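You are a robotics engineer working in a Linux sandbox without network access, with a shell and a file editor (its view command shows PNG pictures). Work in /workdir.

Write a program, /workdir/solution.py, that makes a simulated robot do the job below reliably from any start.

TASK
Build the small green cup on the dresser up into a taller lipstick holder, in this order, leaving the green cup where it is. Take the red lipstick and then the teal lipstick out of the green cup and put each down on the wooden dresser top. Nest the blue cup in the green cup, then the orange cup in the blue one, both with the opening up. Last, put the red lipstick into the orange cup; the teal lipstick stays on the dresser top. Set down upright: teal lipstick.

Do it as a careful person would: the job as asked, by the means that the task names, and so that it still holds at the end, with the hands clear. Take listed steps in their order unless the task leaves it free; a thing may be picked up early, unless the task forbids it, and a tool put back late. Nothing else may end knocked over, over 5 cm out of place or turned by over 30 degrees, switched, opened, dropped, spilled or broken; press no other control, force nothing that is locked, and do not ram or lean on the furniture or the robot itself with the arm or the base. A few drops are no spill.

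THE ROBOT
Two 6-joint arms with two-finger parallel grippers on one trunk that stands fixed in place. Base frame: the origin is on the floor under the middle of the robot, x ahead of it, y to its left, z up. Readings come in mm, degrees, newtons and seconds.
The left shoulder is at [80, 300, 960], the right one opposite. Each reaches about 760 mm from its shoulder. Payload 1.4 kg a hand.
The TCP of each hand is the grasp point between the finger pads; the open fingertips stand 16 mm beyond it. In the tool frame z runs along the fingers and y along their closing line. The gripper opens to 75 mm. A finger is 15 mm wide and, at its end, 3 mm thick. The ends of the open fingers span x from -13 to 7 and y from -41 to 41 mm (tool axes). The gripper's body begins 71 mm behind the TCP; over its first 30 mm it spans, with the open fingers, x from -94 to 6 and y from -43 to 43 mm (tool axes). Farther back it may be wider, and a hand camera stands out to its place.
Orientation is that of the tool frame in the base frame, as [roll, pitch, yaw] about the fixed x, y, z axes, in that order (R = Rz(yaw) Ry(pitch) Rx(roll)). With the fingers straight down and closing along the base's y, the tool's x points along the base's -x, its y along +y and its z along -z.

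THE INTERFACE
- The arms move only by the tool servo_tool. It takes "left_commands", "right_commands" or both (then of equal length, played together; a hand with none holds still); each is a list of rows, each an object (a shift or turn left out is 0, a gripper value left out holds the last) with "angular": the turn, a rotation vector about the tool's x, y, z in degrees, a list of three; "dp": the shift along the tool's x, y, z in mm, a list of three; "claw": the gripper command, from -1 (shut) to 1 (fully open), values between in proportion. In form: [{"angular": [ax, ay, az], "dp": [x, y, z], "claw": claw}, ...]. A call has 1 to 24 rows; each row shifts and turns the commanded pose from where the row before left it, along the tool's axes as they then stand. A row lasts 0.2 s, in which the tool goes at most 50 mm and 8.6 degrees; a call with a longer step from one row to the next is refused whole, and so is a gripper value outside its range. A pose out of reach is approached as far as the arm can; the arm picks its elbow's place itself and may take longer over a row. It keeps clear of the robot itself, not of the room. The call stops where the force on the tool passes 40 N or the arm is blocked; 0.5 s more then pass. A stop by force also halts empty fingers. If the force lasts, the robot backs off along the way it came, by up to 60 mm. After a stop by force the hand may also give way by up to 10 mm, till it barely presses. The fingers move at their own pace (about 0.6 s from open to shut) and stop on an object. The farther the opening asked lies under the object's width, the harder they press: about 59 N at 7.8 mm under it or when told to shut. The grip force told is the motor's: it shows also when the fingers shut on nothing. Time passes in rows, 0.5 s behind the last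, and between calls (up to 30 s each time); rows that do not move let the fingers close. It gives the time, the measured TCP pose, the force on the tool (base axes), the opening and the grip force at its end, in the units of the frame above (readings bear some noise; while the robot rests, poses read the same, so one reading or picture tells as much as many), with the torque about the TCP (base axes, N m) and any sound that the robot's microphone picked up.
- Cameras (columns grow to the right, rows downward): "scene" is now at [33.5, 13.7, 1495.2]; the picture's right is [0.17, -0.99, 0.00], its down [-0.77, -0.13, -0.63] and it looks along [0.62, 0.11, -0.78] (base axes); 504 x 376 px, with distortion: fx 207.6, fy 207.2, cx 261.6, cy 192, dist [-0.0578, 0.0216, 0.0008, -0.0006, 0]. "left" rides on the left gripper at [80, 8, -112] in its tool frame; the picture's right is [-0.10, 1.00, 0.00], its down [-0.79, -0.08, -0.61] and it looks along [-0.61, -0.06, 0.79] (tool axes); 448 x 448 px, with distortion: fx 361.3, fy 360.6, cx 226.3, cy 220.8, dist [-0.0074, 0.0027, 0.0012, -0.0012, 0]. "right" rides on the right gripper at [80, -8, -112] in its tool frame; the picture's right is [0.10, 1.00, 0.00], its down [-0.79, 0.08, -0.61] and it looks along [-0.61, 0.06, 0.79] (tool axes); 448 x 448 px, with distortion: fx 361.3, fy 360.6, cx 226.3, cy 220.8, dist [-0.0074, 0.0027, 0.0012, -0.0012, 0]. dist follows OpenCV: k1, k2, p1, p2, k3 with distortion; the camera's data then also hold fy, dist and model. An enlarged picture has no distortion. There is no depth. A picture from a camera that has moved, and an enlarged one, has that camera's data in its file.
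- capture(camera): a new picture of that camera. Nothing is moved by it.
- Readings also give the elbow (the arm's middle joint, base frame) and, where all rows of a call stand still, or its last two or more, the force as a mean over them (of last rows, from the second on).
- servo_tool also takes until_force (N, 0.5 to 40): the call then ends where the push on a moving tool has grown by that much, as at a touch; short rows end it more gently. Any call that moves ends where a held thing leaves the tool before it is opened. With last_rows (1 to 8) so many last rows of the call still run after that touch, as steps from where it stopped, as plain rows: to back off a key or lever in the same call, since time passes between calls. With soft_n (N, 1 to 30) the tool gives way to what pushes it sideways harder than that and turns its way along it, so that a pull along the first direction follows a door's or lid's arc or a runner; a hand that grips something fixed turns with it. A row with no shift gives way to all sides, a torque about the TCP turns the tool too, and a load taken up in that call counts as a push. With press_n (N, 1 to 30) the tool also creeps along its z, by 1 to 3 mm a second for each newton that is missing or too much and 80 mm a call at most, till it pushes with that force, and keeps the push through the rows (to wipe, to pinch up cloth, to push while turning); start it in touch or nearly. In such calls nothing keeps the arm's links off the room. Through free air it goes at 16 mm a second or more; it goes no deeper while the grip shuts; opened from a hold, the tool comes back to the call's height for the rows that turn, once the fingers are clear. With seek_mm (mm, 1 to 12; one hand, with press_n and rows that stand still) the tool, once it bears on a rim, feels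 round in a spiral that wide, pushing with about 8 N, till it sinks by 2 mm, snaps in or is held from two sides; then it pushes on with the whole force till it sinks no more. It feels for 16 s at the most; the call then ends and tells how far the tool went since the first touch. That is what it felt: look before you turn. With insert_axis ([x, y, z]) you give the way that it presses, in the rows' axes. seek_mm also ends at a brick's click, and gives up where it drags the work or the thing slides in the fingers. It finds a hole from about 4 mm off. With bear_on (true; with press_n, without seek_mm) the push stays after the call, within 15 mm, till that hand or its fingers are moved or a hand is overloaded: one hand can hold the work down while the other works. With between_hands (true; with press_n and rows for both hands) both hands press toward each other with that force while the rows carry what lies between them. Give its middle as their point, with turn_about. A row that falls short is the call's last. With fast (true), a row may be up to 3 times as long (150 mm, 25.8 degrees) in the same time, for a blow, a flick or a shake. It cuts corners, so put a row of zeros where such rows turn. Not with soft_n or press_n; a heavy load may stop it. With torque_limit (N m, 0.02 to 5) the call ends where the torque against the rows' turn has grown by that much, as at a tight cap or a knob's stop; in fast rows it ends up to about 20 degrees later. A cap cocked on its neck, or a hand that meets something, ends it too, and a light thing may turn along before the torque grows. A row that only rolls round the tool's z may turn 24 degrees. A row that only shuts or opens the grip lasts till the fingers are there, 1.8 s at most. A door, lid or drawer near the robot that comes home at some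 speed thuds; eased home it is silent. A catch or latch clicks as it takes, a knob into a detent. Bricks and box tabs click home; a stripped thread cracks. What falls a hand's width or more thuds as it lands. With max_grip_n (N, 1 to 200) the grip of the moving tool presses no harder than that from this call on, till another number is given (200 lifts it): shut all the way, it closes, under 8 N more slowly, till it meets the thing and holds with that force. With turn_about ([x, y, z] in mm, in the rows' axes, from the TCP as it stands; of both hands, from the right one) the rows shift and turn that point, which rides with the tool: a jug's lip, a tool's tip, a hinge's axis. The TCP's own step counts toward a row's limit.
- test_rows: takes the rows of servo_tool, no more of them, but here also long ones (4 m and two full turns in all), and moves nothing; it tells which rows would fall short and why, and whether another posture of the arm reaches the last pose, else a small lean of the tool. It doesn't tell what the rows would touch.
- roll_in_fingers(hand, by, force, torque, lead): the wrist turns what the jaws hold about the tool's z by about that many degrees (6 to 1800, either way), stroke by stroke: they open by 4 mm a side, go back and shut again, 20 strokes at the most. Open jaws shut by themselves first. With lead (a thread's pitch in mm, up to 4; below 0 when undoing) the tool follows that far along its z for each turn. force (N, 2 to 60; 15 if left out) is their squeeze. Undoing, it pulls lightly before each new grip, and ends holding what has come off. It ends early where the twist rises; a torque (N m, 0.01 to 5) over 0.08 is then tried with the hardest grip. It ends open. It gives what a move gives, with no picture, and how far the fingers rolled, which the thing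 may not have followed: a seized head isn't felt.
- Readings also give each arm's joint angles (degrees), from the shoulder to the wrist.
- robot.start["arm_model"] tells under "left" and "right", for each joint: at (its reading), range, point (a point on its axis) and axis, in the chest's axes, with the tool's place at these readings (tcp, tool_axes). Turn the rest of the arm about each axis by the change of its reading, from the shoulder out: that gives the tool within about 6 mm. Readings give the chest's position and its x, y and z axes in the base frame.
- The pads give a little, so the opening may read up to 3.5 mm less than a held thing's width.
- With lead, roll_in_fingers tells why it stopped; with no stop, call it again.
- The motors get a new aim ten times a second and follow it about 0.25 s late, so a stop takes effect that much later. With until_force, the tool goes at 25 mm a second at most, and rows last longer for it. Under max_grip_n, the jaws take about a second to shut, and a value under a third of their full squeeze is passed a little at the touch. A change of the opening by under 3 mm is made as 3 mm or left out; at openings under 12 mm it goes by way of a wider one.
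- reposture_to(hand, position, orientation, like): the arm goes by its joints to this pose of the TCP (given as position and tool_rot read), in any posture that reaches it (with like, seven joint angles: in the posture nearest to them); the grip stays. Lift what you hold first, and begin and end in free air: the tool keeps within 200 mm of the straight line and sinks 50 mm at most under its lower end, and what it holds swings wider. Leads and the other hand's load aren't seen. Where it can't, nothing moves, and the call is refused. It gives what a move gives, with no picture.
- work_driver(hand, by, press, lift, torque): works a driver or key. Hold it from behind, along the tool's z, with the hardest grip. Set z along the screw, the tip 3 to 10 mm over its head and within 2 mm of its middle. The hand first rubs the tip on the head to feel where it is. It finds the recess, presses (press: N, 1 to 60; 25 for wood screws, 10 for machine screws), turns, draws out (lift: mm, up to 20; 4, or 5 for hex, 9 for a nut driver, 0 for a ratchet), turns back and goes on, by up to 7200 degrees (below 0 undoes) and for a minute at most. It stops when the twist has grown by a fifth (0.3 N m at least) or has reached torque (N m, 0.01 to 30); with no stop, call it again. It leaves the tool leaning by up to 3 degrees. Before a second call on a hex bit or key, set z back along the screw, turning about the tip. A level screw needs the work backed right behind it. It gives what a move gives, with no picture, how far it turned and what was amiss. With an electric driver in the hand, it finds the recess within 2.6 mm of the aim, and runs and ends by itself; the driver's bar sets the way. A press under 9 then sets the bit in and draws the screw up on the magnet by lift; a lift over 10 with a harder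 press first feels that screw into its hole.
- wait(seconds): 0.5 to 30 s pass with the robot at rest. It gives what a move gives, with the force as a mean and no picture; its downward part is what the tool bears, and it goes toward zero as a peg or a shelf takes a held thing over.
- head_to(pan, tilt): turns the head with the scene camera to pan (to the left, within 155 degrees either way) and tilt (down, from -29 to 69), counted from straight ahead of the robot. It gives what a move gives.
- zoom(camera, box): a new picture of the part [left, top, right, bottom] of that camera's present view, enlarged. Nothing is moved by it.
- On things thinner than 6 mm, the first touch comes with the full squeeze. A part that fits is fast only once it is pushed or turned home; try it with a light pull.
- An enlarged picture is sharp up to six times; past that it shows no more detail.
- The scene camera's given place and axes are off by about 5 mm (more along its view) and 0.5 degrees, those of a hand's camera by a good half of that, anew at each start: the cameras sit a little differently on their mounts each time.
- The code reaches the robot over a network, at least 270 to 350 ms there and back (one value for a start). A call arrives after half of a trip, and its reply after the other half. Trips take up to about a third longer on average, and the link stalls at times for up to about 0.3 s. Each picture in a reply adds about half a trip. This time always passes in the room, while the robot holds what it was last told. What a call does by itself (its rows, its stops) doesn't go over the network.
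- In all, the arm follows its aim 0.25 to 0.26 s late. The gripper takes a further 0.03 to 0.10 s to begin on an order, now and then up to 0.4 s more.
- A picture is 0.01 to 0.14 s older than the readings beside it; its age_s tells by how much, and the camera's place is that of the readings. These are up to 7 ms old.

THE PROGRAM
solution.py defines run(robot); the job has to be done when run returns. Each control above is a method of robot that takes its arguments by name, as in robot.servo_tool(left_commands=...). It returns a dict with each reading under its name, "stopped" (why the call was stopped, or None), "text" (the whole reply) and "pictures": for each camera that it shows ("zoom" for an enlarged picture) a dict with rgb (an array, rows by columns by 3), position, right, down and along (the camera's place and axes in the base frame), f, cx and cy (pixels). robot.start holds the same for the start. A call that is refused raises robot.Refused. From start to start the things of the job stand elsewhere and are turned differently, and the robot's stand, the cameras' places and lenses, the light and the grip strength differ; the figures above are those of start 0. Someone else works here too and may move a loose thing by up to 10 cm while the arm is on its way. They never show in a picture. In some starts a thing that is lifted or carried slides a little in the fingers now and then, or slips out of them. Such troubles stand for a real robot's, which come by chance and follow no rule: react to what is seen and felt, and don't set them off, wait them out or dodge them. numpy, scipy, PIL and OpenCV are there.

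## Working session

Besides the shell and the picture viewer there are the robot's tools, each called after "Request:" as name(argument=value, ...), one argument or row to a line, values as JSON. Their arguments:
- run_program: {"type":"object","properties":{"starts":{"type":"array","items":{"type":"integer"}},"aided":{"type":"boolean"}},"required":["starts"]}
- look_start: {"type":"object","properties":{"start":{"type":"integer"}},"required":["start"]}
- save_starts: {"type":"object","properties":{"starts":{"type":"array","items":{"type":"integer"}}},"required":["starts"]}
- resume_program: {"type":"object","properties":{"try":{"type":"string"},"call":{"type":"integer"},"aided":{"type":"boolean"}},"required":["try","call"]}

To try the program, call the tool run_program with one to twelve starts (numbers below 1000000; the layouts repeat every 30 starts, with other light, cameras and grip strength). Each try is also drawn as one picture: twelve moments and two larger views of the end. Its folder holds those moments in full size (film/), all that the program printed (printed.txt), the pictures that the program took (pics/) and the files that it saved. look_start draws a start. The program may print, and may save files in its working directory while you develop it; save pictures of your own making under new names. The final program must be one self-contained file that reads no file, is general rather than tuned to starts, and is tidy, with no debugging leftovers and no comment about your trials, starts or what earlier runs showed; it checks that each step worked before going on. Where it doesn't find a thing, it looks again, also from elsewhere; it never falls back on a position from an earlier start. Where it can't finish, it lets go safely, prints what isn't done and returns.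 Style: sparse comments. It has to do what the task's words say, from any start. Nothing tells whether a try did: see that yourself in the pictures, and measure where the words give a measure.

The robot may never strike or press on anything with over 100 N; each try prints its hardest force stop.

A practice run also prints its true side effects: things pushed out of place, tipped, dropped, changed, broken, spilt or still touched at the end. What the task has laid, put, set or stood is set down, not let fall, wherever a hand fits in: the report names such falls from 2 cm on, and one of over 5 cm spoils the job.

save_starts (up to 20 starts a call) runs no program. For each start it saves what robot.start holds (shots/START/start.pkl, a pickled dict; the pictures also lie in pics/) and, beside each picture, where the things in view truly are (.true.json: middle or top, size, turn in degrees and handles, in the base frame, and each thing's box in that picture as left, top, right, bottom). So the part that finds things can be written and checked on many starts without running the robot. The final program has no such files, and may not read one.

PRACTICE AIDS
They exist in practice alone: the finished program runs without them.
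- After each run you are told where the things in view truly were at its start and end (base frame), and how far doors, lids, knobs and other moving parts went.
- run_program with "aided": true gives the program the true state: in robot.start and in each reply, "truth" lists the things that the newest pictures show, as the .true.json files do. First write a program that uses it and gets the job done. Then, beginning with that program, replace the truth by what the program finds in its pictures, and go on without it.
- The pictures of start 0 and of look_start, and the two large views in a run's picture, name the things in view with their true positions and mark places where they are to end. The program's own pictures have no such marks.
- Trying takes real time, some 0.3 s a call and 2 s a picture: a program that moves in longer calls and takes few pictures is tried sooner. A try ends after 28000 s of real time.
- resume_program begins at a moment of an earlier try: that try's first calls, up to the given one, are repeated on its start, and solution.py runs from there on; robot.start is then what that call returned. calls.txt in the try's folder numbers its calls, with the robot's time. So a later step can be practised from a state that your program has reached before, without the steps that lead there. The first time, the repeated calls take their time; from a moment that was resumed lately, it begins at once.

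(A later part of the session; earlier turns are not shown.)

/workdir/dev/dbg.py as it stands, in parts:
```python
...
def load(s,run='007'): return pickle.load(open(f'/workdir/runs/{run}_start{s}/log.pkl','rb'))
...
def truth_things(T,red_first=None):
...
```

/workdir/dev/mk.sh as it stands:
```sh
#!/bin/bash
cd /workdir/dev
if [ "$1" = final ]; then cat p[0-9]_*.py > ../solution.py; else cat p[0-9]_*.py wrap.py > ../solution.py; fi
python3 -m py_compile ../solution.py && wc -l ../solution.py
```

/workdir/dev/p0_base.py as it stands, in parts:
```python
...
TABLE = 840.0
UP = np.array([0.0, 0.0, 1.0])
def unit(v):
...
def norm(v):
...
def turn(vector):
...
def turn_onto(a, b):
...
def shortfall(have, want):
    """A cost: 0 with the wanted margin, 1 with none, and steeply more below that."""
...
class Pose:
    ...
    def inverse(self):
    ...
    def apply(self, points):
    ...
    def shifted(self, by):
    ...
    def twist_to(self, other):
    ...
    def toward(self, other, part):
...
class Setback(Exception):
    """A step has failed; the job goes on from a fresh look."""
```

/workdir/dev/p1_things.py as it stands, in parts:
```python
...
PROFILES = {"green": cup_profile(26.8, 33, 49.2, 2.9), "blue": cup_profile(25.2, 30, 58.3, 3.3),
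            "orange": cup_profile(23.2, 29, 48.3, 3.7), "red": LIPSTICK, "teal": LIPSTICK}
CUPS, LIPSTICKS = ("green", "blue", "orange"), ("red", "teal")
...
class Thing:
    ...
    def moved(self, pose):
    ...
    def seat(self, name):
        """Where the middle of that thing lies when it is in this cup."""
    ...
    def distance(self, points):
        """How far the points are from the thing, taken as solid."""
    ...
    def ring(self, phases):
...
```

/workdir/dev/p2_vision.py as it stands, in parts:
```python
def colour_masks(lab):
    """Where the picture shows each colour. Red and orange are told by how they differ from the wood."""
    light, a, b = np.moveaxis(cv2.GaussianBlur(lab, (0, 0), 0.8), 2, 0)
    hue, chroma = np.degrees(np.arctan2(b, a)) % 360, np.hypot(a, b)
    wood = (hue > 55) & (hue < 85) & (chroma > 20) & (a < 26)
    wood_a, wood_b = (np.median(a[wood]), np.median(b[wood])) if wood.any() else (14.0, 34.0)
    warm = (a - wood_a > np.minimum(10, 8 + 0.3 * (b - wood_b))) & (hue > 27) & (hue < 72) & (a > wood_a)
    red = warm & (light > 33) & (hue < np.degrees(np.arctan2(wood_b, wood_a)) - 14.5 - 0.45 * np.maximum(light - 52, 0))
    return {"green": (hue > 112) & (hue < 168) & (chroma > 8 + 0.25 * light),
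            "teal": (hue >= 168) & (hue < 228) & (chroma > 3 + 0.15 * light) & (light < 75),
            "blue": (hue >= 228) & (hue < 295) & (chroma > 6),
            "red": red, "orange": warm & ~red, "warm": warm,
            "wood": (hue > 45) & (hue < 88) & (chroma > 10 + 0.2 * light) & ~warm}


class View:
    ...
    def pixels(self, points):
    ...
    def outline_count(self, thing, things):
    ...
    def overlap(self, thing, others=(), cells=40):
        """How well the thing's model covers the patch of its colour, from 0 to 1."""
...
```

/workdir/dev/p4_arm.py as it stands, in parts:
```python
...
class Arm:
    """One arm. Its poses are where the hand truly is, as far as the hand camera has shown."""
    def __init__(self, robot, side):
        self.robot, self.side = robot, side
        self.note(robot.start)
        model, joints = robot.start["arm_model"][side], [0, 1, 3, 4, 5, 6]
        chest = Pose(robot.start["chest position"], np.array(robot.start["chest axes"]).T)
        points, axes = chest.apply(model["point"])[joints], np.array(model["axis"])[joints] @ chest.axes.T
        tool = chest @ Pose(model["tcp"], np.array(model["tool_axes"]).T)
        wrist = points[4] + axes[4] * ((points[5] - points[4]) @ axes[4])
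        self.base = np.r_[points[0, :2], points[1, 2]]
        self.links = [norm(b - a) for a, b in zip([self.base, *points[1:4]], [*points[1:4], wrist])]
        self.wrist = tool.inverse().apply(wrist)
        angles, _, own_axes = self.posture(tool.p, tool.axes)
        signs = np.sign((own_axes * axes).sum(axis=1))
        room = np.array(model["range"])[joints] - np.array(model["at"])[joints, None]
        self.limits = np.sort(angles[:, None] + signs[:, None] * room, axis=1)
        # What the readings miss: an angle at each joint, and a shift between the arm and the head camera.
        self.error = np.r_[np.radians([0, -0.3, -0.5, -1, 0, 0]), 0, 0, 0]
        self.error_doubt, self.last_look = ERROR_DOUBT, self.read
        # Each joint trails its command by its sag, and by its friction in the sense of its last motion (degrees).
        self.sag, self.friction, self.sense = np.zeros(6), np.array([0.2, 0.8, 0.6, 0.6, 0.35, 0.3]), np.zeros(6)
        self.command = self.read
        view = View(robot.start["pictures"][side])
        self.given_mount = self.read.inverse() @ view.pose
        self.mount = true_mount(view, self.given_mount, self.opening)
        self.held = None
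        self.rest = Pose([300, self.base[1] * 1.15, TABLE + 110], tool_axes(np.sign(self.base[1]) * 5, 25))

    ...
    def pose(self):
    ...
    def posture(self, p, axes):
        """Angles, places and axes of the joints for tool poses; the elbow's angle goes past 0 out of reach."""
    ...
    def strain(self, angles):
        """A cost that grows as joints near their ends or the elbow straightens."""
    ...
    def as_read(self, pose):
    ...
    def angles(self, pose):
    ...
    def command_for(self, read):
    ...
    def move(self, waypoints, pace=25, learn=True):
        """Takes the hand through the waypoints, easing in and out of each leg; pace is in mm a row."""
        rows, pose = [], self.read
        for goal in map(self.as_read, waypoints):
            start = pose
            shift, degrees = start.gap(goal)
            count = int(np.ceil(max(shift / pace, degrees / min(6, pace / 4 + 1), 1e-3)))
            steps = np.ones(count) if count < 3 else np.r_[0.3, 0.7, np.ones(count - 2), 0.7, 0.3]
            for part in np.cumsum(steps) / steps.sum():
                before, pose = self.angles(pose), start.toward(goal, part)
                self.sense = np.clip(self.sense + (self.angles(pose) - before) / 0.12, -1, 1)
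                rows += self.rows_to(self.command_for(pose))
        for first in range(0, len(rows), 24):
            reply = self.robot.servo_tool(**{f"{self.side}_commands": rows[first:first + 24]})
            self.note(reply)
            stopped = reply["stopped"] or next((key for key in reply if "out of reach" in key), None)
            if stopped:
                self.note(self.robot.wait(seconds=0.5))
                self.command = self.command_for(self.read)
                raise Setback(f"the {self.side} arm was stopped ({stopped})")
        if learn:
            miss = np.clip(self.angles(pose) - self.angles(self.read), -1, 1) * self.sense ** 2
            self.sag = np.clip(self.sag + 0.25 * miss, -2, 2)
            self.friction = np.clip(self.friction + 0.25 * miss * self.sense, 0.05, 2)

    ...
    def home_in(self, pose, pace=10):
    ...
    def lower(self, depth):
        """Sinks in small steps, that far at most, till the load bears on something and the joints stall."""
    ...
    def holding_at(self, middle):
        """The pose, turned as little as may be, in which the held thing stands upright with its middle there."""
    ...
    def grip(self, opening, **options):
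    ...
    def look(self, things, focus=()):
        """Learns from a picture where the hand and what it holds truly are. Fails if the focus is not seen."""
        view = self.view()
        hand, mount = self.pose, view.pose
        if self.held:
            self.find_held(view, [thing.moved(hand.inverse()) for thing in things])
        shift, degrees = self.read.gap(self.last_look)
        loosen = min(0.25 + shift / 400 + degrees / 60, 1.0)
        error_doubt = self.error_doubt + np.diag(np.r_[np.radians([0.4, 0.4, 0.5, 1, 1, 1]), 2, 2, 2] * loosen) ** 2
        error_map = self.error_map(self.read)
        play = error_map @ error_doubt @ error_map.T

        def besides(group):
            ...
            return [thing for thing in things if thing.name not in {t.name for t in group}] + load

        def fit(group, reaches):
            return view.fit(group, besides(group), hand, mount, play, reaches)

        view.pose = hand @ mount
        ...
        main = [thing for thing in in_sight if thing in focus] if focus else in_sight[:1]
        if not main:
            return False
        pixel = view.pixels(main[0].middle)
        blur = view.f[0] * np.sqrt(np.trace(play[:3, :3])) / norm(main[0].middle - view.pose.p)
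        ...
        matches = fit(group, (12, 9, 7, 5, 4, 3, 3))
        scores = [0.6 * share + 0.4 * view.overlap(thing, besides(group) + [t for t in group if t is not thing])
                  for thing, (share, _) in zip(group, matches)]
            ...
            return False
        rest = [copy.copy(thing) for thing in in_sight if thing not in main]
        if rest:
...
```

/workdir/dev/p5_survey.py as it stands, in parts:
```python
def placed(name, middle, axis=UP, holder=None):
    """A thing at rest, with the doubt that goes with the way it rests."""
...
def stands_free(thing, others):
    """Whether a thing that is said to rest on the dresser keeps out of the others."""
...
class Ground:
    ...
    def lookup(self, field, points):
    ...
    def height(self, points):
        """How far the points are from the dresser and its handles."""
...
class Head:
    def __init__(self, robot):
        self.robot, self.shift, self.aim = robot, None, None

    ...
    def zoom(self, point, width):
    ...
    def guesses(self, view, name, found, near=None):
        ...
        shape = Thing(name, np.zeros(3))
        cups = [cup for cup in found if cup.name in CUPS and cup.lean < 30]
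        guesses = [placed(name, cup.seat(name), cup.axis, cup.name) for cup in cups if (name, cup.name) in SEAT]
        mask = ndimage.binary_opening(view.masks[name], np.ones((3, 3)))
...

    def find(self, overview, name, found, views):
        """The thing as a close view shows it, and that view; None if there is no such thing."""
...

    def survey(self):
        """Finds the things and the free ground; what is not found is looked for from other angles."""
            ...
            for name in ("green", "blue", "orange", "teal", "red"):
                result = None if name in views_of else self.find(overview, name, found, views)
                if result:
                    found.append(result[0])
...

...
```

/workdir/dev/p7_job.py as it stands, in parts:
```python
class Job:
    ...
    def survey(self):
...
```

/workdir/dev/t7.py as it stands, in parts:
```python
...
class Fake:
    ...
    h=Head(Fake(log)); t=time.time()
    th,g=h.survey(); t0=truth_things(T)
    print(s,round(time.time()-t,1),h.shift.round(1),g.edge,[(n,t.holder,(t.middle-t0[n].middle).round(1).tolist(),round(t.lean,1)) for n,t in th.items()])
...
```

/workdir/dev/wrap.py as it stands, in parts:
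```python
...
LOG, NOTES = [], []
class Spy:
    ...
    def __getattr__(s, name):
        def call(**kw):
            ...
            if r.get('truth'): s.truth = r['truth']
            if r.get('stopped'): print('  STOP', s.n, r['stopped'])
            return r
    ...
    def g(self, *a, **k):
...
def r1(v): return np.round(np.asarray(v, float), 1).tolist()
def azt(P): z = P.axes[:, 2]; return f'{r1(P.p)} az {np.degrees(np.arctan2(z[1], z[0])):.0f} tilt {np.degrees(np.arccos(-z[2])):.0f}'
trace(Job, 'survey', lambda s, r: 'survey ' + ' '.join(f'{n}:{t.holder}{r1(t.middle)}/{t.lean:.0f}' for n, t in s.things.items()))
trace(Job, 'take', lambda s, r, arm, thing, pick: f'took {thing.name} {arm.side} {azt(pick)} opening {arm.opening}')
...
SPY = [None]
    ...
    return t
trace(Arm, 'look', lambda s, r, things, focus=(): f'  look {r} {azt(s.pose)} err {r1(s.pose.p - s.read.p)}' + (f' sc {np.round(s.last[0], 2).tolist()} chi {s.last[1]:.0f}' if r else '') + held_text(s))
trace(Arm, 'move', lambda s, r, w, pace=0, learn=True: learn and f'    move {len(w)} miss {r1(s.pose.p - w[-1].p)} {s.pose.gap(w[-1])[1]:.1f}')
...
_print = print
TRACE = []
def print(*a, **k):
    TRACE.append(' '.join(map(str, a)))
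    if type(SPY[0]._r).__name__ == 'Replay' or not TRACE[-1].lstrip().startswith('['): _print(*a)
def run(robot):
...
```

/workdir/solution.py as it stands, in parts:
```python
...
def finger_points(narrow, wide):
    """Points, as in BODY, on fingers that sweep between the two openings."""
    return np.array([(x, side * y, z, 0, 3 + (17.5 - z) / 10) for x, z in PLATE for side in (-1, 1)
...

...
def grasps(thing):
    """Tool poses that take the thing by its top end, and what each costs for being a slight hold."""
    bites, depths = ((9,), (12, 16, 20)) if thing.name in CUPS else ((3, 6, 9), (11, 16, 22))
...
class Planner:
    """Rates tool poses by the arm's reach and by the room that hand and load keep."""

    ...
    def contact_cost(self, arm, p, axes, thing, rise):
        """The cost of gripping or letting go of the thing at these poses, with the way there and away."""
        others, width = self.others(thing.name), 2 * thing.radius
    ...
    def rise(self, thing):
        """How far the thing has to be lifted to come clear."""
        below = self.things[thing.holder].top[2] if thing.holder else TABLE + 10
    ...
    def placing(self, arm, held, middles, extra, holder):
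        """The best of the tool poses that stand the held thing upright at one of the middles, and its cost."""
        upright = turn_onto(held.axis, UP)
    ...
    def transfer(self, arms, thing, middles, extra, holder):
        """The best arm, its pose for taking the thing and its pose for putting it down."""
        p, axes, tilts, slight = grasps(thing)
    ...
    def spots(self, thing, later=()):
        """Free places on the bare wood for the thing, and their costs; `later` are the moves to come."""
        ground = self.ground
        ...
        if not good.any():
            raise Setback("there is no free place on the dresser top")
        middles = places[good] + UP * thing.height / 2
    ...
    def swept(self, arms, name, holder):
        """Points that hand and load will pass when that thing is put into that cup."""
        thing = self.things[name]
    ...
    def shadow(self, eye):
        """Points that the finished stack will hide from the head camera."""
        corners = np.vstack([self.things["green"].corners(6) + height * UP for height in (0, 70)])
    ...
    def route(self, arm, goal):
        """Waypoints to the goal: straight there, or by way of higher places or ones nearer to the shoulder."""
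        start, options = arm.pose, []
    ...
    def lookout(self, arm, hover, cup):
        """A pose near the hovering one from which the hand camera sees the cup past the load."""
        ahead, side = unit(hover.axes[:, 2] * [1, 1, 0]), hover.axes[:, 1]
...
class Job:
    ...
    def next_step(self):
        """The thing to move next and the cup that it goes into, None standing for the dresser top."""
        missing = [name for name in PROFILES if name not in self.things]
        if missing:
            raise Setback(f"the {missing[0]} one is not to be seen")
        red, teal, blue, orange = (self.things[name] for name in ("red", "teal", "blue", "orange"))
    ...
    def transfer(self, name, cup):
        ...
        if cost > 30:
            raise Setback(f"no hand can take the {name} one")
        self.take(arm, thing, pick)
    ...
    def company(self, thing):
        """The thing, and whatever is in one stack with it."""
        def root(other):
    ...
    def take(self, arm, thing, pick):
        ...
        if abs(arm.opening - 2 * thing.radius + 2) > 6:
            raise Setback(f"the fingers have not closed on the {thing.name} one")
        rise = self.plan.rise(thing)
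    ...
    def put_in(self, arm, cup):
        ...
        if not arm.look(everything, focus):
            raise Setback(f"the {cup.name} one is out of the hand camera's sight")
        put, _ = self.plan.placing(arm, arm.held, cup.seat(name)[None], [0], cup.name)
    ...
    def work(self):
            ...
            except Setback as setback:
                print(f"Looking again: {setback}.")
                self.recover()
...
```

```bash
cd /workdir/dev; cp -r /workdir/dev /workdir/dev_011; python3 - <<'E'
import re
s=open('p2_vision.py').read()
s=s.replace('''    return {"green": (hue > 112) & (hue < 168) & (chroma > 8 + 0.25 * light),
            "teal": (hue >= 168) & (hue < 228) & (chroma > 3 + 0.15 * light) & (light < 75),
            "blue": (hue >= 228) & (hue < 295) & (chroma > 6),''','''    bluish = hue > 227 - np.clip(1.8 * (light - 72), 0, 35)
    return {"green": (hue > 112) & (hue < 168) & (chroma > 8 + 0.25 * light),
            "teal": (hue >= 168) & ~bluish & (chroma > 3 + 0.15 * light) & (light < 78),
            "blue": bluish & (hue < 295) & (chroma > 6),''')
open('p2_vision.py','w').write(s)
E
cat > p6_plan.py <<'E'
PLATE = [(6, 17.5), (6, 10), (6, 2), (6, -8), (6, -20), (6, -35), (6, -50), (0, 17.3), (-6, 17),
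         (-12, 10), (-19, 1), (-27, -8), (-43, -26), (-60, -45)]
# Rows of x, y, z in tool axes, a radius, the clearance wanted and what a touch costs.
BODY = np.array([(x, y, z, 0, 20, 12) for x in (-94, -45, 5) for y in (-58, -20, 20, 58) for z in (-62, -100)]
                + [(80, 0, -113, 17, 24, 15), (45, 0, -108, 12, 22, 12), (-44, 0, -135, 40, 20, 12),
                   (-44, 0, -190, 45, 20, 12)])
STANDOFF = 60.0


def finger_points(narrow, wide):
    """Points, as in BODY, on fingers that sweep between the two openings."""
    return np.array([(x, side * y, z, 0, 3 + (17.5 - z) / 10, 0.6) for x, z in PLATE for side in (-1, 1)
                     for y in np.linspace(narrow / 2, wide / 2 + np.interp(z, (-62, -8, 17), (25, 8, 3.3)),
                                          2 + int((wide - narrow) / 16))])


def travel_points(opening, held):
    """Points, as in BODY, on the hand and its load, with the wider berth that longer moves need."""
    points = np.vstack([BODY, finger_points(opening, opening)] + [(*p, 0, 16, 12) for p in (held.corners(8) if held else ())])
    return np.column_stack([points[:, :4], points[:, 4] + 8, np.maximum(points[:, 5], 8)])


def grasps(thing):
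    """Tool poses that take the thing by its top end, and what each costs for being a slight hold."""
    bites, depths = ((9,), (12, 16, 20)) if thing.name in CUPS else ((3, 6, 9), (11, 16, 22))
    spin, tilt, bite, depth = (v.ravel() for v in np.meshgrid(
        np.radians(np.arange(0, 360, 7.5)), np.radians(np.arange(15, 81, 5)), bites, depths))
    ahead, sin, cos = thing.ring(spin), np.sin(tilt)[:, None], np.cos(tilt)[:, None]
    y, z = np.cross(thing.axis, ahead), ahead * sin - thing.axis * cos
    p = thing.top + thing.axis * (6 * sin + 17.5 * cos - depth[:, None]) + ahead * (bite[:, None] - 6 * cos - 17 * sin)
    slight = 0.6 * ((bites[-1] - bite) / 6) ** 2 + 0.6 * ((depths[-1] - depth) / 11) ** 2
    return p, np.stack([np.cross(y, z), y, z], axis=-1), np.round(np.degrees(tilt)), slight


def ways_out(axes):
    """Directions in which open fingers may leave a thing: straight back, and two steeper ones."""
    return [unit(steep * UP - axes[..., 2]) for steep in (0, 0.7, 2.5)]


class Planner:
    """Rates tool poses by the arm's reach and by the room that hand and load keep."""

    def __init__(self, things, ground):
        self.things, self.ground = things, ground

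    def others(self, name):
        return [thing for thing in self.things.values() if thing.name != name]

    def cost(self, arm, p, axes, points, things):
        cost = arm.strain(arm.posture(p, axes)[0])
        good = cost < 8
        world = p[good, None] + points[:, :3] @ np.swapaxes(axes[good], 1, 2)
        radius, want, harm = points[:, 3:].T
        room = self.ground.lookup(self.ground.room, world) - 2 - radius
        gaps = [thing.distance(world) - radius for thing in things]
        gaps += [self.ground.height(world) - radius, np.maximum(room, world[..., 2] - radius - TABLE - 30)]
        for gap in gaps:
            lack = np.maximum(1 - gap / want, 0)
            cost[good] += (0.5 * lack ** 2 + harm * lack ** 4).max(axis=1, initial=0)
        cost[good] += np.minimum(shortfall(room, want), 1).max(axis=1, initial=0)
        cost[~good] += 100
        return cost

    def way_costs(self, arm, p, axes, things):
        points = np.vstack([finger_points(75, 75), BODY])
        return np.array([0.15 * i + np.max([self.cost(arm, p + back * way, axes, points, things)
                                            for back in (14, 30, STANDOFF)], axis=0)
                         for i, way in enumerate(ways_out(axes))])

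    def way_out(self, arm, pose, name):
        return ways_out(pose.axes)[self.way_costs(arm, pose.p[None], pose.axes[None], self.others(name)).argmin()]

    def contact_cost(self, arm, p, axes, thing, extra):
        """The cost of gripping or letting go of the thing at these poses, with the way there and away."""
        others, width = self.others(thing.name), 2 * thing.radius
        cost = np.max([self.cost(arm, p + rise * UP, axes, np.vstack([finger_points(width, wide), BODY]), others)
                       for rise, wide in ((0, 75), (self.rise(thing), width))], axis=0)
        some = np.argsort(cost + extra)[:200]
        total = np.full(len(p), np.inf)
        total[some] = np.maximum(cost[some], self.way_costs(arm, p[some], axes[some], others).min(axis=0))
        return total + extra

    def rise(self, thing):
        """How far the thing has to be lifted to come clear."""
        below = self.things[thing.holder].top[2] if thing.holder else TABLE + 5
        return below + 18 - thing.corners()[:, 2].min()

    def placing(self, arm, held, middles, extra, holder):
        """The best of the tool poses that stand the held thing upright at one of the middles, and its cost."""
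        upright = turn_onto(held.axis, UP)
        facing = np.degrees(np.arctan2(*upright[1::-1, 2]))
        axes = turn(np.outer(np.radians(np.arange(-90, 91, 7.5) - facing), UP)) @ upright
        p = (middles[:, None] - axes @ held.middle).reshape(-1, 3)
        axes, extra = np.tile(axes, (len(middles), 1, 1)), np.repeat(extra, len(axes))
        some = np.argsort(arm.strain(arm.posture(p, axes)[0]) + extra)[:250]
        cost = self.contact_cost(arm, p[some], axes[some], placed(held.name, middles[0], UP, holder), extra[some])
        best = some[cost.argmin()]
        return Pose(p[best], axes[best]), cost.min()

    def transfer(self, arms, thing, middles, extra, holder):
        """The best arm, its pose for taking the thing and its pose for putting it down."""
        p, axes, tilts, slight = grasps(thing)
        options = []
        for arm in arms:
            cost = arm.strain(arm.posture(p, axes)[0]) + slight + 200
            some = cost < 208
            cost[some] = self.contact_cost(arm, p[some], axes[some], thing, slight[some])
            for tilt in np.unique(tilts):
                i = np.argmin(np.where(tilts == tilt, cost, np.inf))
                options.append((cost[i], arm, Pose(p[i], axes[i])))
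        best = (np.inf,)
        for cost, arm, pick in sorted(options, key=lambda option: option[0]):
            if cost < best[0]:
                put, more = self.placing(arm, thing.moved(pick.inverse()), middles, extra, holder)
                best = min(best, (cost + more, arm, pick, put), key=lambda option: option[0])
        return best

    def spots(self, thing, later=()):
        """Free places on the bare wood for the thing, and their costs; `later` are the moves to come."""
        ground = self.ground
        places = ground.places[::3, ::3].reshape(-1, 3)
        way = np.linalg.norm((places - thing.middle)[:, :2], axis=1)
        margin = np.min([ground.lookup(ground.bare, places)]
                        + [other.distance(places + 20 * UP) for other in self.others(thing.name)], axis=0) - thing.radius
        good = (margin > 12) & (way < 350)
        if not good.any():
            raise Setback("there is no free place on the dresser top")
        middles = places[good] + UP * thing.height / 2
        cost = 2 * shortfall(margin[good], 50) + way[good] / 400
        shape = Thing(thing.name, np.zeros(3))
        for points in later:
            gap = shape.distance(points - middles[:, None]).min(axis=1)
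            cost += np.minimum(shortfall(gap, 45), 1.5)
        some = np.argsort(cost)[:60]
        return middles[some], cost[some]

    def swept(self, arms, name, holder):
        """Points that hand and load will pass when that thing is put into that cup."""
        thing = self.things[name]
        _, _, pick, put = self.transfer(arms, thing, self.things[holder].seat(name)[None], [0], holder)
        points = np.vstack([BODY[:, :3], finger_points(75, 75)[::4, :3], thing.moved(pick.inverse()).corners(4)])
        poses = [pose.shifted(-back * pose.axes[:, 2]) for pose in (pick, put) for back in (0, STANDOFF)]
        poses += [pick.toward(put, part).shifted(30 * UP) for part in np.linspace(0, 1, 7)]
        return np.vstack([pose.apply(points) for pose in poses])

    def shadow(self, eye):
        """Points that the finished stack will hide from the head camera."""
        corners = np.vstack([self.things["green"].corners(6) + height * UP for height in (0, 70)])
        points = np.vstack([corners + way * unit(corners - eye) for way in range(0, 200, 25)])
        return points[points[:, 2] > TABLE]

    def rate(self, arm, poses):
        return self.cost(arm, np.array([pose.p for pose in poses]), np.array([pose.axes for pose in poses]),
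                         travel_points(arm.opening, arm.held), list(self.things.values()))

    def route(self, arm, goal):
        """Waypoints to the goal: straight there, or by way of higher places or ones nearer to the shoulder."""
        start = arm.pose
        level = max(start.p[2], goal.p[2])

        def via(end, rise, pull):
            return Pose([*(end.p - pull * unit((end.p - arm.base) * [1, 1, 0]))[:2], level + rise], end.axes)

        def leg_cost(a, b):
            length = max(a.gap(b)[0], 2 * a.gap(b)[1])
            count = int(length / 12) + 1
            return length * (1 / 600 + self.rate(arm, [a.toward(b, (i + 0.5) / count) for i in range(count)]).mean() / 50)

        options = [(leg_cost(start, goal), [goal])]
        for rise in (0, 20, 45, 80, 130):
            firsts, lasts = ([via(end, rise, pull) for pull in (0, 30, 80)] for end in (start, goal))
            leave, arrive = [leg_cost(start, a) for a in firsts], [leg_cost(b, goal) for b in lasts]
            for i, j in ((0, 0), (1, 0), (0, 1), (1, 1), (2, 0), (0, 2), (2, 2)):
                options.append((leave[i] + leg_cost(firsts[i], lasts[j]) + arrive[j] + 0.05, [firsts[i], lasts[j], goal]))
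            options += [(leave[i] + leg_cost(firsts[i], goal) + 0.02, [firsts[i], goal]) for i in (0, 1)]
            options += [(leg_cost(start, lasts[j]) + arrive[j] + 0.02, [lasts[j], goal]) for j in (0, 1)]
        return min(options, key=lambda option: option[0])[1]

    def lookout(self, arm, hover, cup):
        """A pose near the hovering one from which the hand camera sees the cup past the load."""
        ahead, side = unit(hover.axes[:, 2] * [1, 1, 0]), hover.axes[:, 1]
        offsets = (65, -65, 50, -50) if arm.held.name in CUPS else (35, -35)
        poses = [hover.shifted(y * side - back * ahead + up * UP) for y in offsets for back in (75, 55, 95) for up in (0, 20)]
        start = arm.pose.p
        cost = self.rate(arm, poses) + [norm(pose.p - start) / 1000 + 0.02 * i for i, pose in enumerate(poses)]
        return poses[cost.argmin()]


E
cat > t9.py <<'E'
from dbg import *
import time,json
from multiprocessing import Pool
exec(open('t7.py').read().split('ims=[]')[0].split('import time')[1])
def azt(P): z = P.axes[:, 2]; return f'{P.p.round().astype(int).tolist()} a{np.degrees(np.arctan2(z[1], z[0])):.0f} t{np.degrees(np.arccos(-z[2])):.0f}'
log,T,moves,st=load(23); _,g=Head(Fake(log)).survey()
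def gaps(pl,arm,poses,held,skip=None):
    pts=np.vstack([BODY]+[(*p,0,0,0) for p in (held.corners(16) if held else ())])
    W=np.array([P.apply(pts[:,:3]) for P in poses])
    G=np.min([t.distance(W)-pts[:,3] for t in pl.others(skip)]+[pl.ground.height(W)-pts[:,3]],axis=0)
    return G
def one(s):
    st=pickle.load(open(f'/workdir/shots/{s}/start.pkl','rb'))
    T=json.load(open(f'/workdir/shots/{s}/pics/000_scene.true.json'))['things']
    class R: start=st
    arms=[Arm(R,'left'),Arm(R,'right')]
    th=truth_things(T)
    th['red'].holder=th['teal'].holder='green'
    top=[t for t in T if 'drawer' in t['name']][0]['handles'][0][0]+21
    g.edge=top; g.room[:]=200; X=g.places[...,0]; g.bare=np.clip(np.minimum(X-top,760-X),0,None)
    pl=Planner(th,g); t=time.time(); out=[]
    for n,c in (('red',None),('teal',None),('blue','green'),('orange','blue'),('red','orange')):
        if c: m,e=th[c].seat(n)[None],[0]
        else: m,e=pl.spots(th[n],[pl.swept(arms,k,'green') for k in ('blue','orange','red') if k!=n and not th[k].holder])
        cost,arm,pick,put=pl.transfer(arms,th[n],m,e,c)
        w=pl.way_out(arm,pick,n); g1=gaps(pl,arm,[pick.shifted(b*w) for b in range(0,76,5)],None,n).min()
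        h=th[n].moved(pick.inverse()); rise=pl.rise(th[n]); del th[n]
        arm.held=h; arm.opening=2*h.radius; arm.read=arm.as_read(pick.shifted(rise*UP))
        goal=put.shifted(30*UP) if not c else pl.lookout(arm,put.shifted(((th[c].top-th[c].seat(n))[2]+h.height/2+18)*UP),th[c])
        path=[arm.pose]+pl.route(arm,goal); poses=[a.toward(b,k) for a,b in zip(path,path[1:]) for k in np.linspace(0,1,30)]
        poses=[P for P in poses if norm(P.p-path[0].p)>25]
        g2=gaps(pl,arm,poses,h).min() if poses else 99; el=max(arm.angles(P)[2] for P in poses+path)
        arm.held=None; arm.opening=75
        th[n]=placed(n,put.apply(h.middle),UP,c)
        w2=pl.way_out(arm,put,n); g3=gaps(pl,arm,[put.shifted(b*w2) for b in range(0,61,5)],None,n).min()
        out.append(f'{n[0]} {cost:.1f} {arm.side[0]} {azt(pick).split("] ")[1]} w{np.degrees(np.arcsin(w[2])):.0f} g{g1:.0f},{g2:.0f},{g3:.0f} e{-el:.0f}')
    return f'{s} {time.time()-t:.0f}s '+' | '.join(out)
with Pool(8) as p: print('\n'.join(p.map(one,[int(a) for a in sys.argv[1:]] or range(30))))
E
nproc; OMP_NUM_THREADS=1 python3 t9.py
```

```text
2
0 14s r 1.1 l a-30 t60 w30 g41,18,19 e35 | t 0.5 l a-15 t65 w25 g30,21,22 e38 | b 0.0 l a-0 t50 w40 g48,35,72 e59 | o 0.0 l a-30 t50 w40 g46,25,71 e53 | r 0.4 l a7 t70 w20 g17,19,62 e39
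1 20s r 0.4 l a-68 t55 w35 g56,17,22 e39 | t 0.4 r a37 t55 w35 g62,22,32 e48 | b 0.0 l a-15 t50 w40 g33,23,72 e44 | o 0.0 l a-38 t45 w45 g30,38,74 e40 | r 0.0 r a37 t60 w30 g23,31,64 e45
2 11s r 3.0 l a-30 t50 w40 g32,8,23 e28 | t 0.4 l a-15 t50 w40 g42,16,39 e42 | b 0.0 l a-8 t50 w40 g72,37,65 e72 | o 1.4 l a-38 t60 w30 g16,19,68 e20 | r 0.0 l a7 t65 w25 g20,36,61 e72
3 16s r 0.3 l a-45 t45 w45 g32,18,22 e38 | t 0.2 l a-22 t65 w25 g30,27,24 e36 | b 0.0 l a-15 t45 w45 g65,46,75 e73 | o 0.0 l a-38 t50 w40 g37,25,71 e45 | r 0.0 l a-15 t55 w35 g22,30,68 e63
4 17s r 0.2 l a-45 t45 w45 g53,18,35 e47 | t 0.2 l a-22 t55 w35 g56,28,25 e44 | b 0.0 l a-0 t35 w55 g90,37,81 e67 | o 0.0 r a23 t60 w30 g27,34,65 e70 | r 0.0 l a-38 t45 w45 g22,21,74 e40
5 22s r 0.4 r a15 t35 w55 g53,18,54 e37 | t 0.3 l a-38 t35 w55 g72,24,43 e36 | b 0.0 r a45 t35 w55 g59,28,81 e40 | o 0.0 r a23 t30 w60 g37,23,83 e67 | r 0.0 r a68 t45 w45 g24,18,74 e43
6 18s r 0.6 l a-83 t45 w45 g24,25,27 e32 | t 0.4 l a-30 t40 w50 g67,22,34 e49 | b 0.0 r a45 t60 w30 g25,22,51 e46 | o 0.0 r a15 t50 w40 g38,34,71 e76 | r 0.1 l a-60 t50 w40 g20,16,71 e41
7 22s r 0.3 r a23 t45 w45 g75,17,30 e39 | t 0.3 r a30 t40 w50 g72,20,46 e45 | b 0.0 r a37 t45 w45 g32,23,75 e40 | o 0.0 r a23 t35 w55 g67,18,80 e67 | r 0.1 l a-75 t65 w25 g19,18,61 e35
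8 15s r 0.3 r a52 t65 w25 g30,18,24 e38 | t 0.2 l a-38 t50 w40 g21,18,36 e36 | b 0.0 l a-22 t50 w40 g65,35,63 e73 | o 0.3 l a-30 t60 w30 g17,21,68 e36 | r 0.4 r a23 t70 w20 g17,26,62 e53
9 14s r 0.4 r a45 t60 w30 g43,24,27 e44 | t 0.3 l a-22 t60 w30 g43,24,37 e35 | b 0.0 l a-8 t60 w30 g33,32,47 e75 | o 0.0 r a7 t60 w30 g69,31,65 e73 | r 0.0 r a15 t65 w25 g24,30,61 e58
10 19s r 0.5 l a30 t35 w55 g52,18,49 e34 | t 0.3 l a-22 t45 w45 g64,25,30 e45 | b 0.0 l a-8 t25 w65 g66,38,86 e58 | o 0.0 l a-45 t50 w40 g41,22,71 e43 | r 0.0 l a-52 t45 w45 g20,18,74 e43
11 17s r 0.2 l a-30 t45 w45 g75,18,29 e40 | t 0.3 r a30 t60 w30 g43,18,37 e42 | b 0.0 l a-8 t35 w55 g87,34,81 e67 | o 0.0 r a15 t50 w40 g38,21,71 e71 | r 0.0 l a-52 t50 w40 g23,16,71 e39
12 19s r 0.3 r a7 t55 w35 g70,22,23 e48 | t 0.4 l a-38 t65 w25 g42,22,24 e34 | b 0.0 l a-15 t55 w35 g36,31,68 e47 | o 0.0 r a7 t45 w45 g51,23,74 e37 | r 0.4 r a60 t65 w25 g14,18,63 e35
13 12s r 0.5 l a-38 t65 w25 g30,23,30 e37 | t 0.4 r a23 t65 w25 g30,29,24 e38 | b 0.5 l a-8 t65 w25 g17,22,32 e63 | o 0.0 r a-0 t70 w20 g20,34,53 e74 | r 0.2 r a7 t70 w20 g22,45,58 e55
14 12s r 0.6 l a-38 t65 w25 g30,18,21 e32 | t 0.7 l a-22 t65 w25 g30,24,27 e34 | b 0.4 l a-8 t60 w30 g22,31,47 e66 | o 0.0 l a-38 t70 w20 g30,26,53 e77 | r 0.4 l a-38 t70 w20 g17,27,62 e41
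15 14s r 0.3 r a37 t65 w25 g30,18,24 e40 | t 0.2 l a-22 t55 w35 g56,26,50 e39 | b 0.0 l a-0 t50 w40 g70,29,72 e75 | o 0.3 r a15 t60 w30 g16,23,68 e69 | r 0.0 r a37 t65 w25 g23,32,61 e38
16 12s r 0.8 l a-60 t65 w25 g28,24,24 e40 | t 0.5 r a30 t65 w25 g30,21,24 e39 | b 0.0 l a-8 t55 w35 g36,38,60 e67 | o 0.3 l a-30 t60 w30 g16,24,68 e38 | r 0.0 l a-0 t65 w25 g24,38,61 e76
17 15s r 0.3 l a-15 t60 w30 g43,18,23 e42 | t 0.3 r a30 t65 w25 g30,18,24 e44 | b 0.0 l a-15 t55 w35 g36,40,60 e75 | o 0.0 l a-38 t55 w35 g26,28,68 e35 | r 0.0 l a-22 t65 w25 g22,27,61 e57
18 14s r 1.3 r a37 t60 w30 g46,13,21 e34 | t 0.3 l a-30 t60 w30 g43,24,37 e42 | b 0.0 l a-8 t50 w40 g48,31,72 e70 | o 0.0 r a23 t55 w35 g26,21,68 e71 | r 0.0 r a37 t65 w25 g20,29,61 e44
19 20s r 0.3 r a30 t45 w45 g75,22,32 e47 | t 0.3 r a23 t50 w40 g64,23,32 e40 | b 0.0 l a-8 t50 w40 g67,28,72 e77 | o 0.0 r a7 t40 w50 g17,23,77 e36 | r 0.0 l a-45 t55 w35 g24,26,68 e49
20 18s r 0.3 l a7 t45 w45 g75,23,32 e42 | t 0.2 r a37 t65 w25 g30,25,24 e36 | b 0.0 l a-8 t40 w50 g90,34,78 e71 | o 0.0 r a23 t50 w40 g38,22,71 e52 | r 0.0 l a-30 t60 w30 g22,25,64 e73
21 18s r 0.3 l a-15 t45 w45 g63,18,29 e55 | t 0.2 l a-15 t45 w45 g59,26,32 e43 | b 0.0 l a-8 t30 w60 g78,40,84 e70 | o 0.0 l a-38 t55 w35 g26,22,68 e43 | r 0.1 l a-52 t50 w40 g19,19,71 e27
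22 17s r 0.4 l a-68 t55 w35 g40,18,27 e42 | t 0.3 r a30 t50 w40 g69,24,35 e38 | b 0.0 l a-15 t45 w45 g62,32,75 e70 | o 0.0 r a15 t45 w45 g76,34,74 e74 | r 0.0 l a-45 t55 w35 g24,19,68 e39
23 13s r 2.2 l a-52 t65 w73 g17,18,27 e31 | t 0.6 l a-22 t60 w30 g43,23,25 e39 | b 0.0 l a-8 t60 w30 g52,32,47 e72 | o 0.0 l a-30 t60 w30 g28,31,65 e61 | r 0.0 l a-8 t65 w25 g24,45,61 e66
24 13s r 1.2 l a-30 t60 w30 g41,13,28 e25 | t 0.4 l a-30 t60 w30 g43,18,24 e41 | b 0.0 l a-15 t60 w30 g32,36,47 e69 | o 0.3 r a15 t60 w30 g16,23,68 e70 | r 0.3 l a-22 t70 w20 g17,35,62 e59
25 17s r 0.3 l a-83 t35 w55 g66,16,48 e40 | t 0.3 l a-22 t40 w50 g73,19,43 e39 | b 0.0 l a-15 t20 w70 g66,33,89 e44 | o 0.0 l a-45 t45 w45 g51,19,74 e39 | r 0.2 r a68 t65 w25 g16,19,61 e46
26 11s r 0.9 l a-38 t50 w40 g17,15,32 e36 | t 0.4 l a-15 t65 w25 g30,26,24 e42 | b 0.0 l a-8 t50 w40 g56,38,69 e74 | o 0.3 l a-38 t60 w30 g16,20,68 e41 | r 0.0 l a-8 t60 w30 g27,33,64 e67
27 10s r 0.3 l a-53 t55 w35 g37,18,23 e37 | t 0.2 l a-22 t65 w25 g30,26,23 e39 | b 0.0 l a-15 t50 w40 g48,40,72 e77 | o 0.0 l a-38 t50 w40 g39,18,71 e53 | r 0.0 l a-38 t55 w35 g26,20,68 e42
28 8s r 0.3 r a23 t55 w35 g31,18,27 e39 | t 0.2 r a15 t65 w25 g30,24,24 e35 | b 0.0 r a30 t60 w30 g51,44,36 e70 | o 0.0 r a15 t60 w30 g38,36,65 e72 | r 0.0 r a15 t65 w25 g24,29,61 e63
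29 7s r 1.0 r a45 t55 w35 g48,13,39 e32 | t 0.3 l a-30 t50 w40 g67,24,26 e48 | b 0.0 l a-15 t40 w50 g74,38,78 e71 | o 0.0 r a15 t50 w40 g38,24,71 e72 | r 0.0 r a30 t60 w30 g25,21,64 e41
```

```bash
cd /workdir/dev; python3 - <<'E'
s=open('p4_arm.py').read()
old=s[s.index("        scores = [0.6 * share"):s.index("        rest = [copy.copy")]
new='''        scores = np.array([0.6 * share + 0.4 * view.overlap(thing, besides(group) + [t for t in group if t is not thing])
                           for thing, (share, _) in zip(group, matches)])
        sizes = np.array([view.outline_count(thing, besides(group) + group) for thing in group]) + 1e-6
        twist = hand.twist_to(view.pose @ mount.inverse())
        surprise = twist @ np.linalg.solve(play, twist)
        self.last = scores, surprise, sizes
        if scores @ sizes / sizes.sum() < 0.5 or (scores[sizes > 60] < 0.35).any() or surprise > 40:
            return False
'''
s=s.replace(old,new)
s=s.replace('''        if not main:
            return False
        pixel''','''        if not main:
            return None
        pixel''')
s=s.replace('''"""Learns from a picture where the hand and what it holds truly are. Fails if the focus is not seen."""''','''"""Learns from a picture where the hand and what it holds truly are.

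        Tells whether the things in focus are about where they were thought; None if they are out of sight.
        """''')
s=s.replace('''                self.command = self.command_for(self.read)
                raise''','''                self.command, self.adrift = self.command_for(self.read), True
                raise''')
s=s.replace('''        self.command = self.read
''','''        self.command, self.adrift = self.read, False
''')
s=s.replace('''        if learn:
            miss =''','''        if self.adrift and len(rows) > 2:
            # A stop leaves the command unknown; in free air it shows in where the hand comes to rest.
            self.command, self.adrift = self.command_for(self.read), False
        elif learn:
            miss =''')
s=s.replace('''        rows, pose = [], self.read
        for goal in map(self.as_read, waypoints):
            start = pose
            shift, degrees = start.gap(goal)
''','''        rows, pose = [], self.read
        for goal in map(self.as_read, waypoints):
            start = pose
            shift, degrees = start.gap(goal)
''')
open('p4_arm.py','w').write(s)

s=open('p5_survey.py').read()
s=s.replace('''        cups = [cup for cup in found if cup.name in CUPS and cup.lean < 30]
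''','''        filled = {cup.holder for cup in found if cup.name in CUPS}
        cups = [cup for cup in found if cup.name in CUPS and cup.lean < 30 and cup.name not in filled]
''')
old=s[s.index("    def find(self"):s.index("    def survey(self")]
new='''    def find(self, overview, name, found, views, expected):
        """The thing as a close view shows it, and that view; None if there is no such thing."""
        known = [placed(name, expected.middle, expected.axis, expected.holder)] if expected else []
        known = [guess for guess in known if guess.holder in (None, *(cup.name for cup in found))
                 and overview.overlap(guess, found) > 0.2]
        tried, best, best_score = [], None, 0.5
        for rough in known + self.guesses(overview, name, found):
            if len(tried) == 4 or best_score > 0.75:
                break
            if any(norm(rough.middle - place) < 70 for place in tried):
                continue
            tried.append(rough.middle)
            view = next((v for v in views if (np.abs(v.pixels(rough.corners()) - v.size / 2) < v.size / 2 - 25).all()), None)
            if view is None:
                view = self.zoom(rough.middle, 84)
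                views.append(view)
            guesses = self.guesses(view, name, found, rough.middle)
            upright, fallen = ([g for g in guesses if (g.lean < 30) == kind][:4] for kind in (True, False))
            for guess in [rough] * (rough in known) + upright + fallen:
                (share, count), = view.fit([guess], found, reaches=(12, 8, 5, 4, 3))
                score = 0.5 * share + 0.5 * view.overlap(guess, found) + 0.05 * (guess.lean < 30)
                if score > best_score and count > 10 and stands_free(guess, found):
                    best, best_score = (guess, view), score
        self.scores[name] = best_score
        return best

'''
s=s.replace(old,new)
s=s.replace("def survey(self):","def survey(self, expected):").replace("self.find(overview, name, found, views)\n","self.find(overview, name, found, views, expected.get(name))\n")
s=s.replace("self.robot, self.shift, self.aim = robot, None, None","self.robot, self.shift, self.aim, self.scores = robot, None, None, {}")
open('p5_survey.py','w').write(s)
E
sed -i 's/h.survey()/h.survey({})/; s/\.survey()/.survey({})/' t7.py t9.py
cat > p7_job.py <<'E'
class Job:
    def __init__(self, robot):
        self.head = Head(robot)
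        self.arms = [Arm(robot, side) for side in ("left", "right")]
        self.things, self.plan = {}, None

    def survey(self):
        self.things, ground = self.head.survey(self.things)
        self.plan = Planner(self.things, ground)

    def next_step(self):
        """The thing to move next and the cup that it goes into, None standing for the dresser top."""
        missing = [name for name in PROFILES if name not in self.things]
        if missing:
            raise Setback(f"the {missing[0]} one is not to be seen")
        red, teal, blue, orange = (self.things[name] for name in ("red", "teal", "blue", "orange"))
        stacked = blue.holder == "green" and orange.holder == "blue"
        if red.holder and not (stacked and red.holder == "orange"):
            return "red", None
        if teal.holder or teal.lean > 10:
            return "teal", None
        if orange.holder and not stacked:
            return "orange", None
        for name, cup in (("blue", "green"), ("orange", "blue"), ("red", "orange")):
            if self.things[name].holder != cup:
                return name, cup
        return None

    def goals(self, thing, cup):
        if cup:
            return self.things[cup].seat(thing.name)[None], [0]
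        later = [self.plan.swept(self.arms, name, "green") for name in ("blue", "orange", "red")
                 if name != thing.name and not self.things[name].holder]
        return self.plan.spots(thing, later + [self.plan.shadow(self.head.wide.pose.p)])

    def transfer(self, name, cup):
        thing = self.things[name]
        middles, extra = self.goals(thing, cup)
        cost, arm, pick, _ = self.plan.transfer(self.arms, thing, middles, extra, cup)
        if cost > 30:
            raise Setback(f"no hand can take the {name} one")
        self.take(arm, thing, pick)
        if cup:
            self.put_in(arm, self.things[cup])
        else:
            self.put_down(arm, middles, extra)
        arm.move(self.plan.route(arm, arm.rest), pace=35)

    def company(self, thing):
        """The thing, and whatever is in one stack with it."""
        def root(other):
            return root(self.things[other.holder]) if other.holder else other

        return [thing] + [other for other in self.plan.others(thing.name) if root(other) is root(thing)]

    def look(self, arm, thing=None):
        seen = arm.look(list(self.things.values()), self.company(thing) if thing else ())
        if thing and seen is False:
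            raise Setback(f"the {thing.name} one is not where it was")
        return seen

    def take(self, arm, thing, pick):
        offset, way = pick.p - thing.top, self.plan.way_out(arm, pick, thing.name)

        def goal(back):
            return Pose(thing.top + offset + back * way, pick.axes)

        arm.move(self.plan.route(arm, goal(STANDOFF + 10)))
        self.look(arm, thing)
        arm.move([goal(28)], pace=15)
        self.look(arm, thing)
        for _ in range(4):
            arm.home_in(goal(0))
            self.look(arm, thing)
            if arm.miss(goal(0)) < 2:
                break
        arm.grip(0, max_grip_n=14 if thing.name in CUPS else 20)
        if abs(arm.opening - 2 * thing.radius + 2) > 6:
            raise Setback(f"the fingers have not closed on the {thing.name} one")
        rise = self.plan.rise(thing)
        arm.held = thing.moved(arm.pose.inverse())
        arm.held.middle[1] = 0
        del self.things[thing.name]
        arm.move([arm.pose.shifted((rise + 4) * UP)], pace=12)
        self.look(arm)

    def put_down(self, arm, middles, extra):
        put, _ = self.plan.placing(arm, arm.held, middles, extra, None)
        middle = put.apply(arm.held.middle)
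        arm.move(self.plan.route(arm, put.shifted(30 * UP)), pace=20)
        self.look(arm)
        arm.move([arm.holding_at(middle + 9 * UP)], pace=8)
        self.look(arm)
        self.let_go(arm, middle, None)

    def put_in(self, arm, cup):
        name = arm.held.name
        depth = (cup.top - cup.seat(name))[2] + arm.held.height / 2

        def hover():
            return self.plan.placing(arm, arm.held, cup.seat(name)[None], [0], cup.name)[0].shifted((depth + 18) * UP)

        arm.move(self.plan.route(arm, self.plan.lookout(arm, hover(), cup)), pace=20)
        if not self.look(arm, cup):
            raise Setback(f"the {cup.name} one is out of the hand camera's sight")
        arm.move(self.plan.route(arm, hover()), pace=15)
        for _ in range(4):
            arm.home_in(arm.holding_at(cup.seat(name) + (depth + 7) * UP))
            self.look(arm, cup)
            if arm.miss(arm.holding_at(cup.seat(name) + (depth + 7) * UP)) < (2 if name in CUPS else 4):
                break
        arm.move([arm.holding_at(cup.seat(name) + 7 * UP)], pace=5)
        self.look(arm)
        self.let_go(arm, cup.seat(name), cup.name)

    def let_go(self, arm, middle, holder):
        name = arm.held.name
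        arm.lower(arm.pose.apply(arm.held.middle)[2] - middle[2] + 14)
        if arm.pose.apply(arm.held.middle)[2] - middle[2] > 12:
            raise Setback(f"the {name} one has met something on its way down")
        arm.held = None
        arm.grip(75)
        self.things[name] = placed(name, middle, UP, holder)
        arm.move([arm.pose.shifted(STANDOFF * self.plan.way_out(arm, arm.pose, name))], pace=12)

    def withdraw(self, arm):
        """Takes the hand away from the dresser; what it still holds is put down first."""
        if arm.pose.gap(arm.rest)[0] < 40:
            return
        if arm.held and arm.opening > 10:
            arm.move([arm.pose.shifted(20 * UP)], pace=10)
            self.put_down(arm, *self.plan.spots(arm.held.moved(arm.pose)))
        else:
            arm.held = None
            arm.grip(75)
            arm.move([arm.pose.shifted(30 * self.plan.way_out(arm, arm.pose, None))], pace=12)
        arm.move(self.plan.route(arm, arm.rest), pace=35)

    def work(self):
        for arm in self.arms:
            arm.move([arm.rest])
        for _ in range(12):
            try:
                for arm in self.arms:
                    self.withdraw(arm)
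                self.survey()
                step = self.next_step()
                if not step:
                    return
                self.transfer(*step)
            except Setback as setback:
                print(f"Looking again: {setback}.")


def run(robot):
    Job(robot).work()
E
python3 - <<'E'
s=open('/workdir/dev/wrap.py').read()
s=s.replace("""f'{n}:{t.holder}{r1(t.middle)}/{t.lean:.0f}'""","""f'{n}:{t.holder}{r1(t.middle)}/{t.lean:.0f}/{s.head.scores[n]:.2f}'""")
s=s.replace("""chi {s.last[1]:.0f}' if r else '')""","""chi {s.last[1]:.0f} n {s.last[2].round().tolist()}' if r is not None else '')""")
s=s.replace("print('  STOP', s.n, r['stopped'])","print('STOP', s.n, r['stopped'])")
s=s.replace("""    if type(SPY[0]._r).__name__ == 'Replay' or not TRACE[-1].lstrip().startswith('['): _print(*a)""","""    if type(SPY[0]._r).__name__ == 'Replay' or not TRACE[-1].lstrip().startswith('['): _print(len(LOG), *a)""")
open('/workdir/dev/wrap.py','w').write(s)
E
./mk.sh; OMP_NUM_THREADS=1 python3 t7.py | head -4
```

```text
1308 ../solution.py
0 1.3 [-11.1  -2.1  11.6] 535.0 [('green', None, [1.4, -7.3, -0.0], 0.1), ('blue', None, [1.7, -6.8, -0.0], 0.1), ('orange', None, [2.6, -8.0, -0.1], 0.1), ('teal', 'green', [-0.2, -7.3, -0.1], 0.0), ('red', 'green', [0.2, -7.5, -0.2], 0.0)]
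5 1.1 [ 3.1 -0.2 -4.1] 445.0 [('green', None, [5.7, 1.4, 0.1], 0.2), ('blue', None, [6.9, 1.9, 0.1], 0.1), ('orange', None, [6.1, 1.1, 0.0], 0.2), ('teal', 'green', [4.0, 1.2, 0.1], 0.0), ('red', 'green', [4.3, 1.4, 0.1], 0.1)]
14 1.1 [-0.9  0.2  0.9] 535.0 [('green', None, [2.8, 11.4, -0.0], 0.1), ('blue', None, [2.9, 12.6, 0.1], 0.2), ('orange', None, [3.3, 10.4, -0.1], 0.1), ('teal', 'green', [1.6, 11.0, -0.2], 0.0), ('red', 'green', [1.0, 11.4, 0.1], 0.0)]
23 1.1 [ 7.5  0.7 -7.5] 535.0 [('green', None, [2.5, 4.8, 0.0], 0.1), ('blue', None, [1.6, 5.0, 0.1], 0.1), ('orange', None, [3.2, 3.6, 0.0], 0.0), ('teal', 'green', [0.9, 4.2, -0.1], 0.0), ('red', 'green', [0.9, 5.0, -0.1], 0.1)]
```

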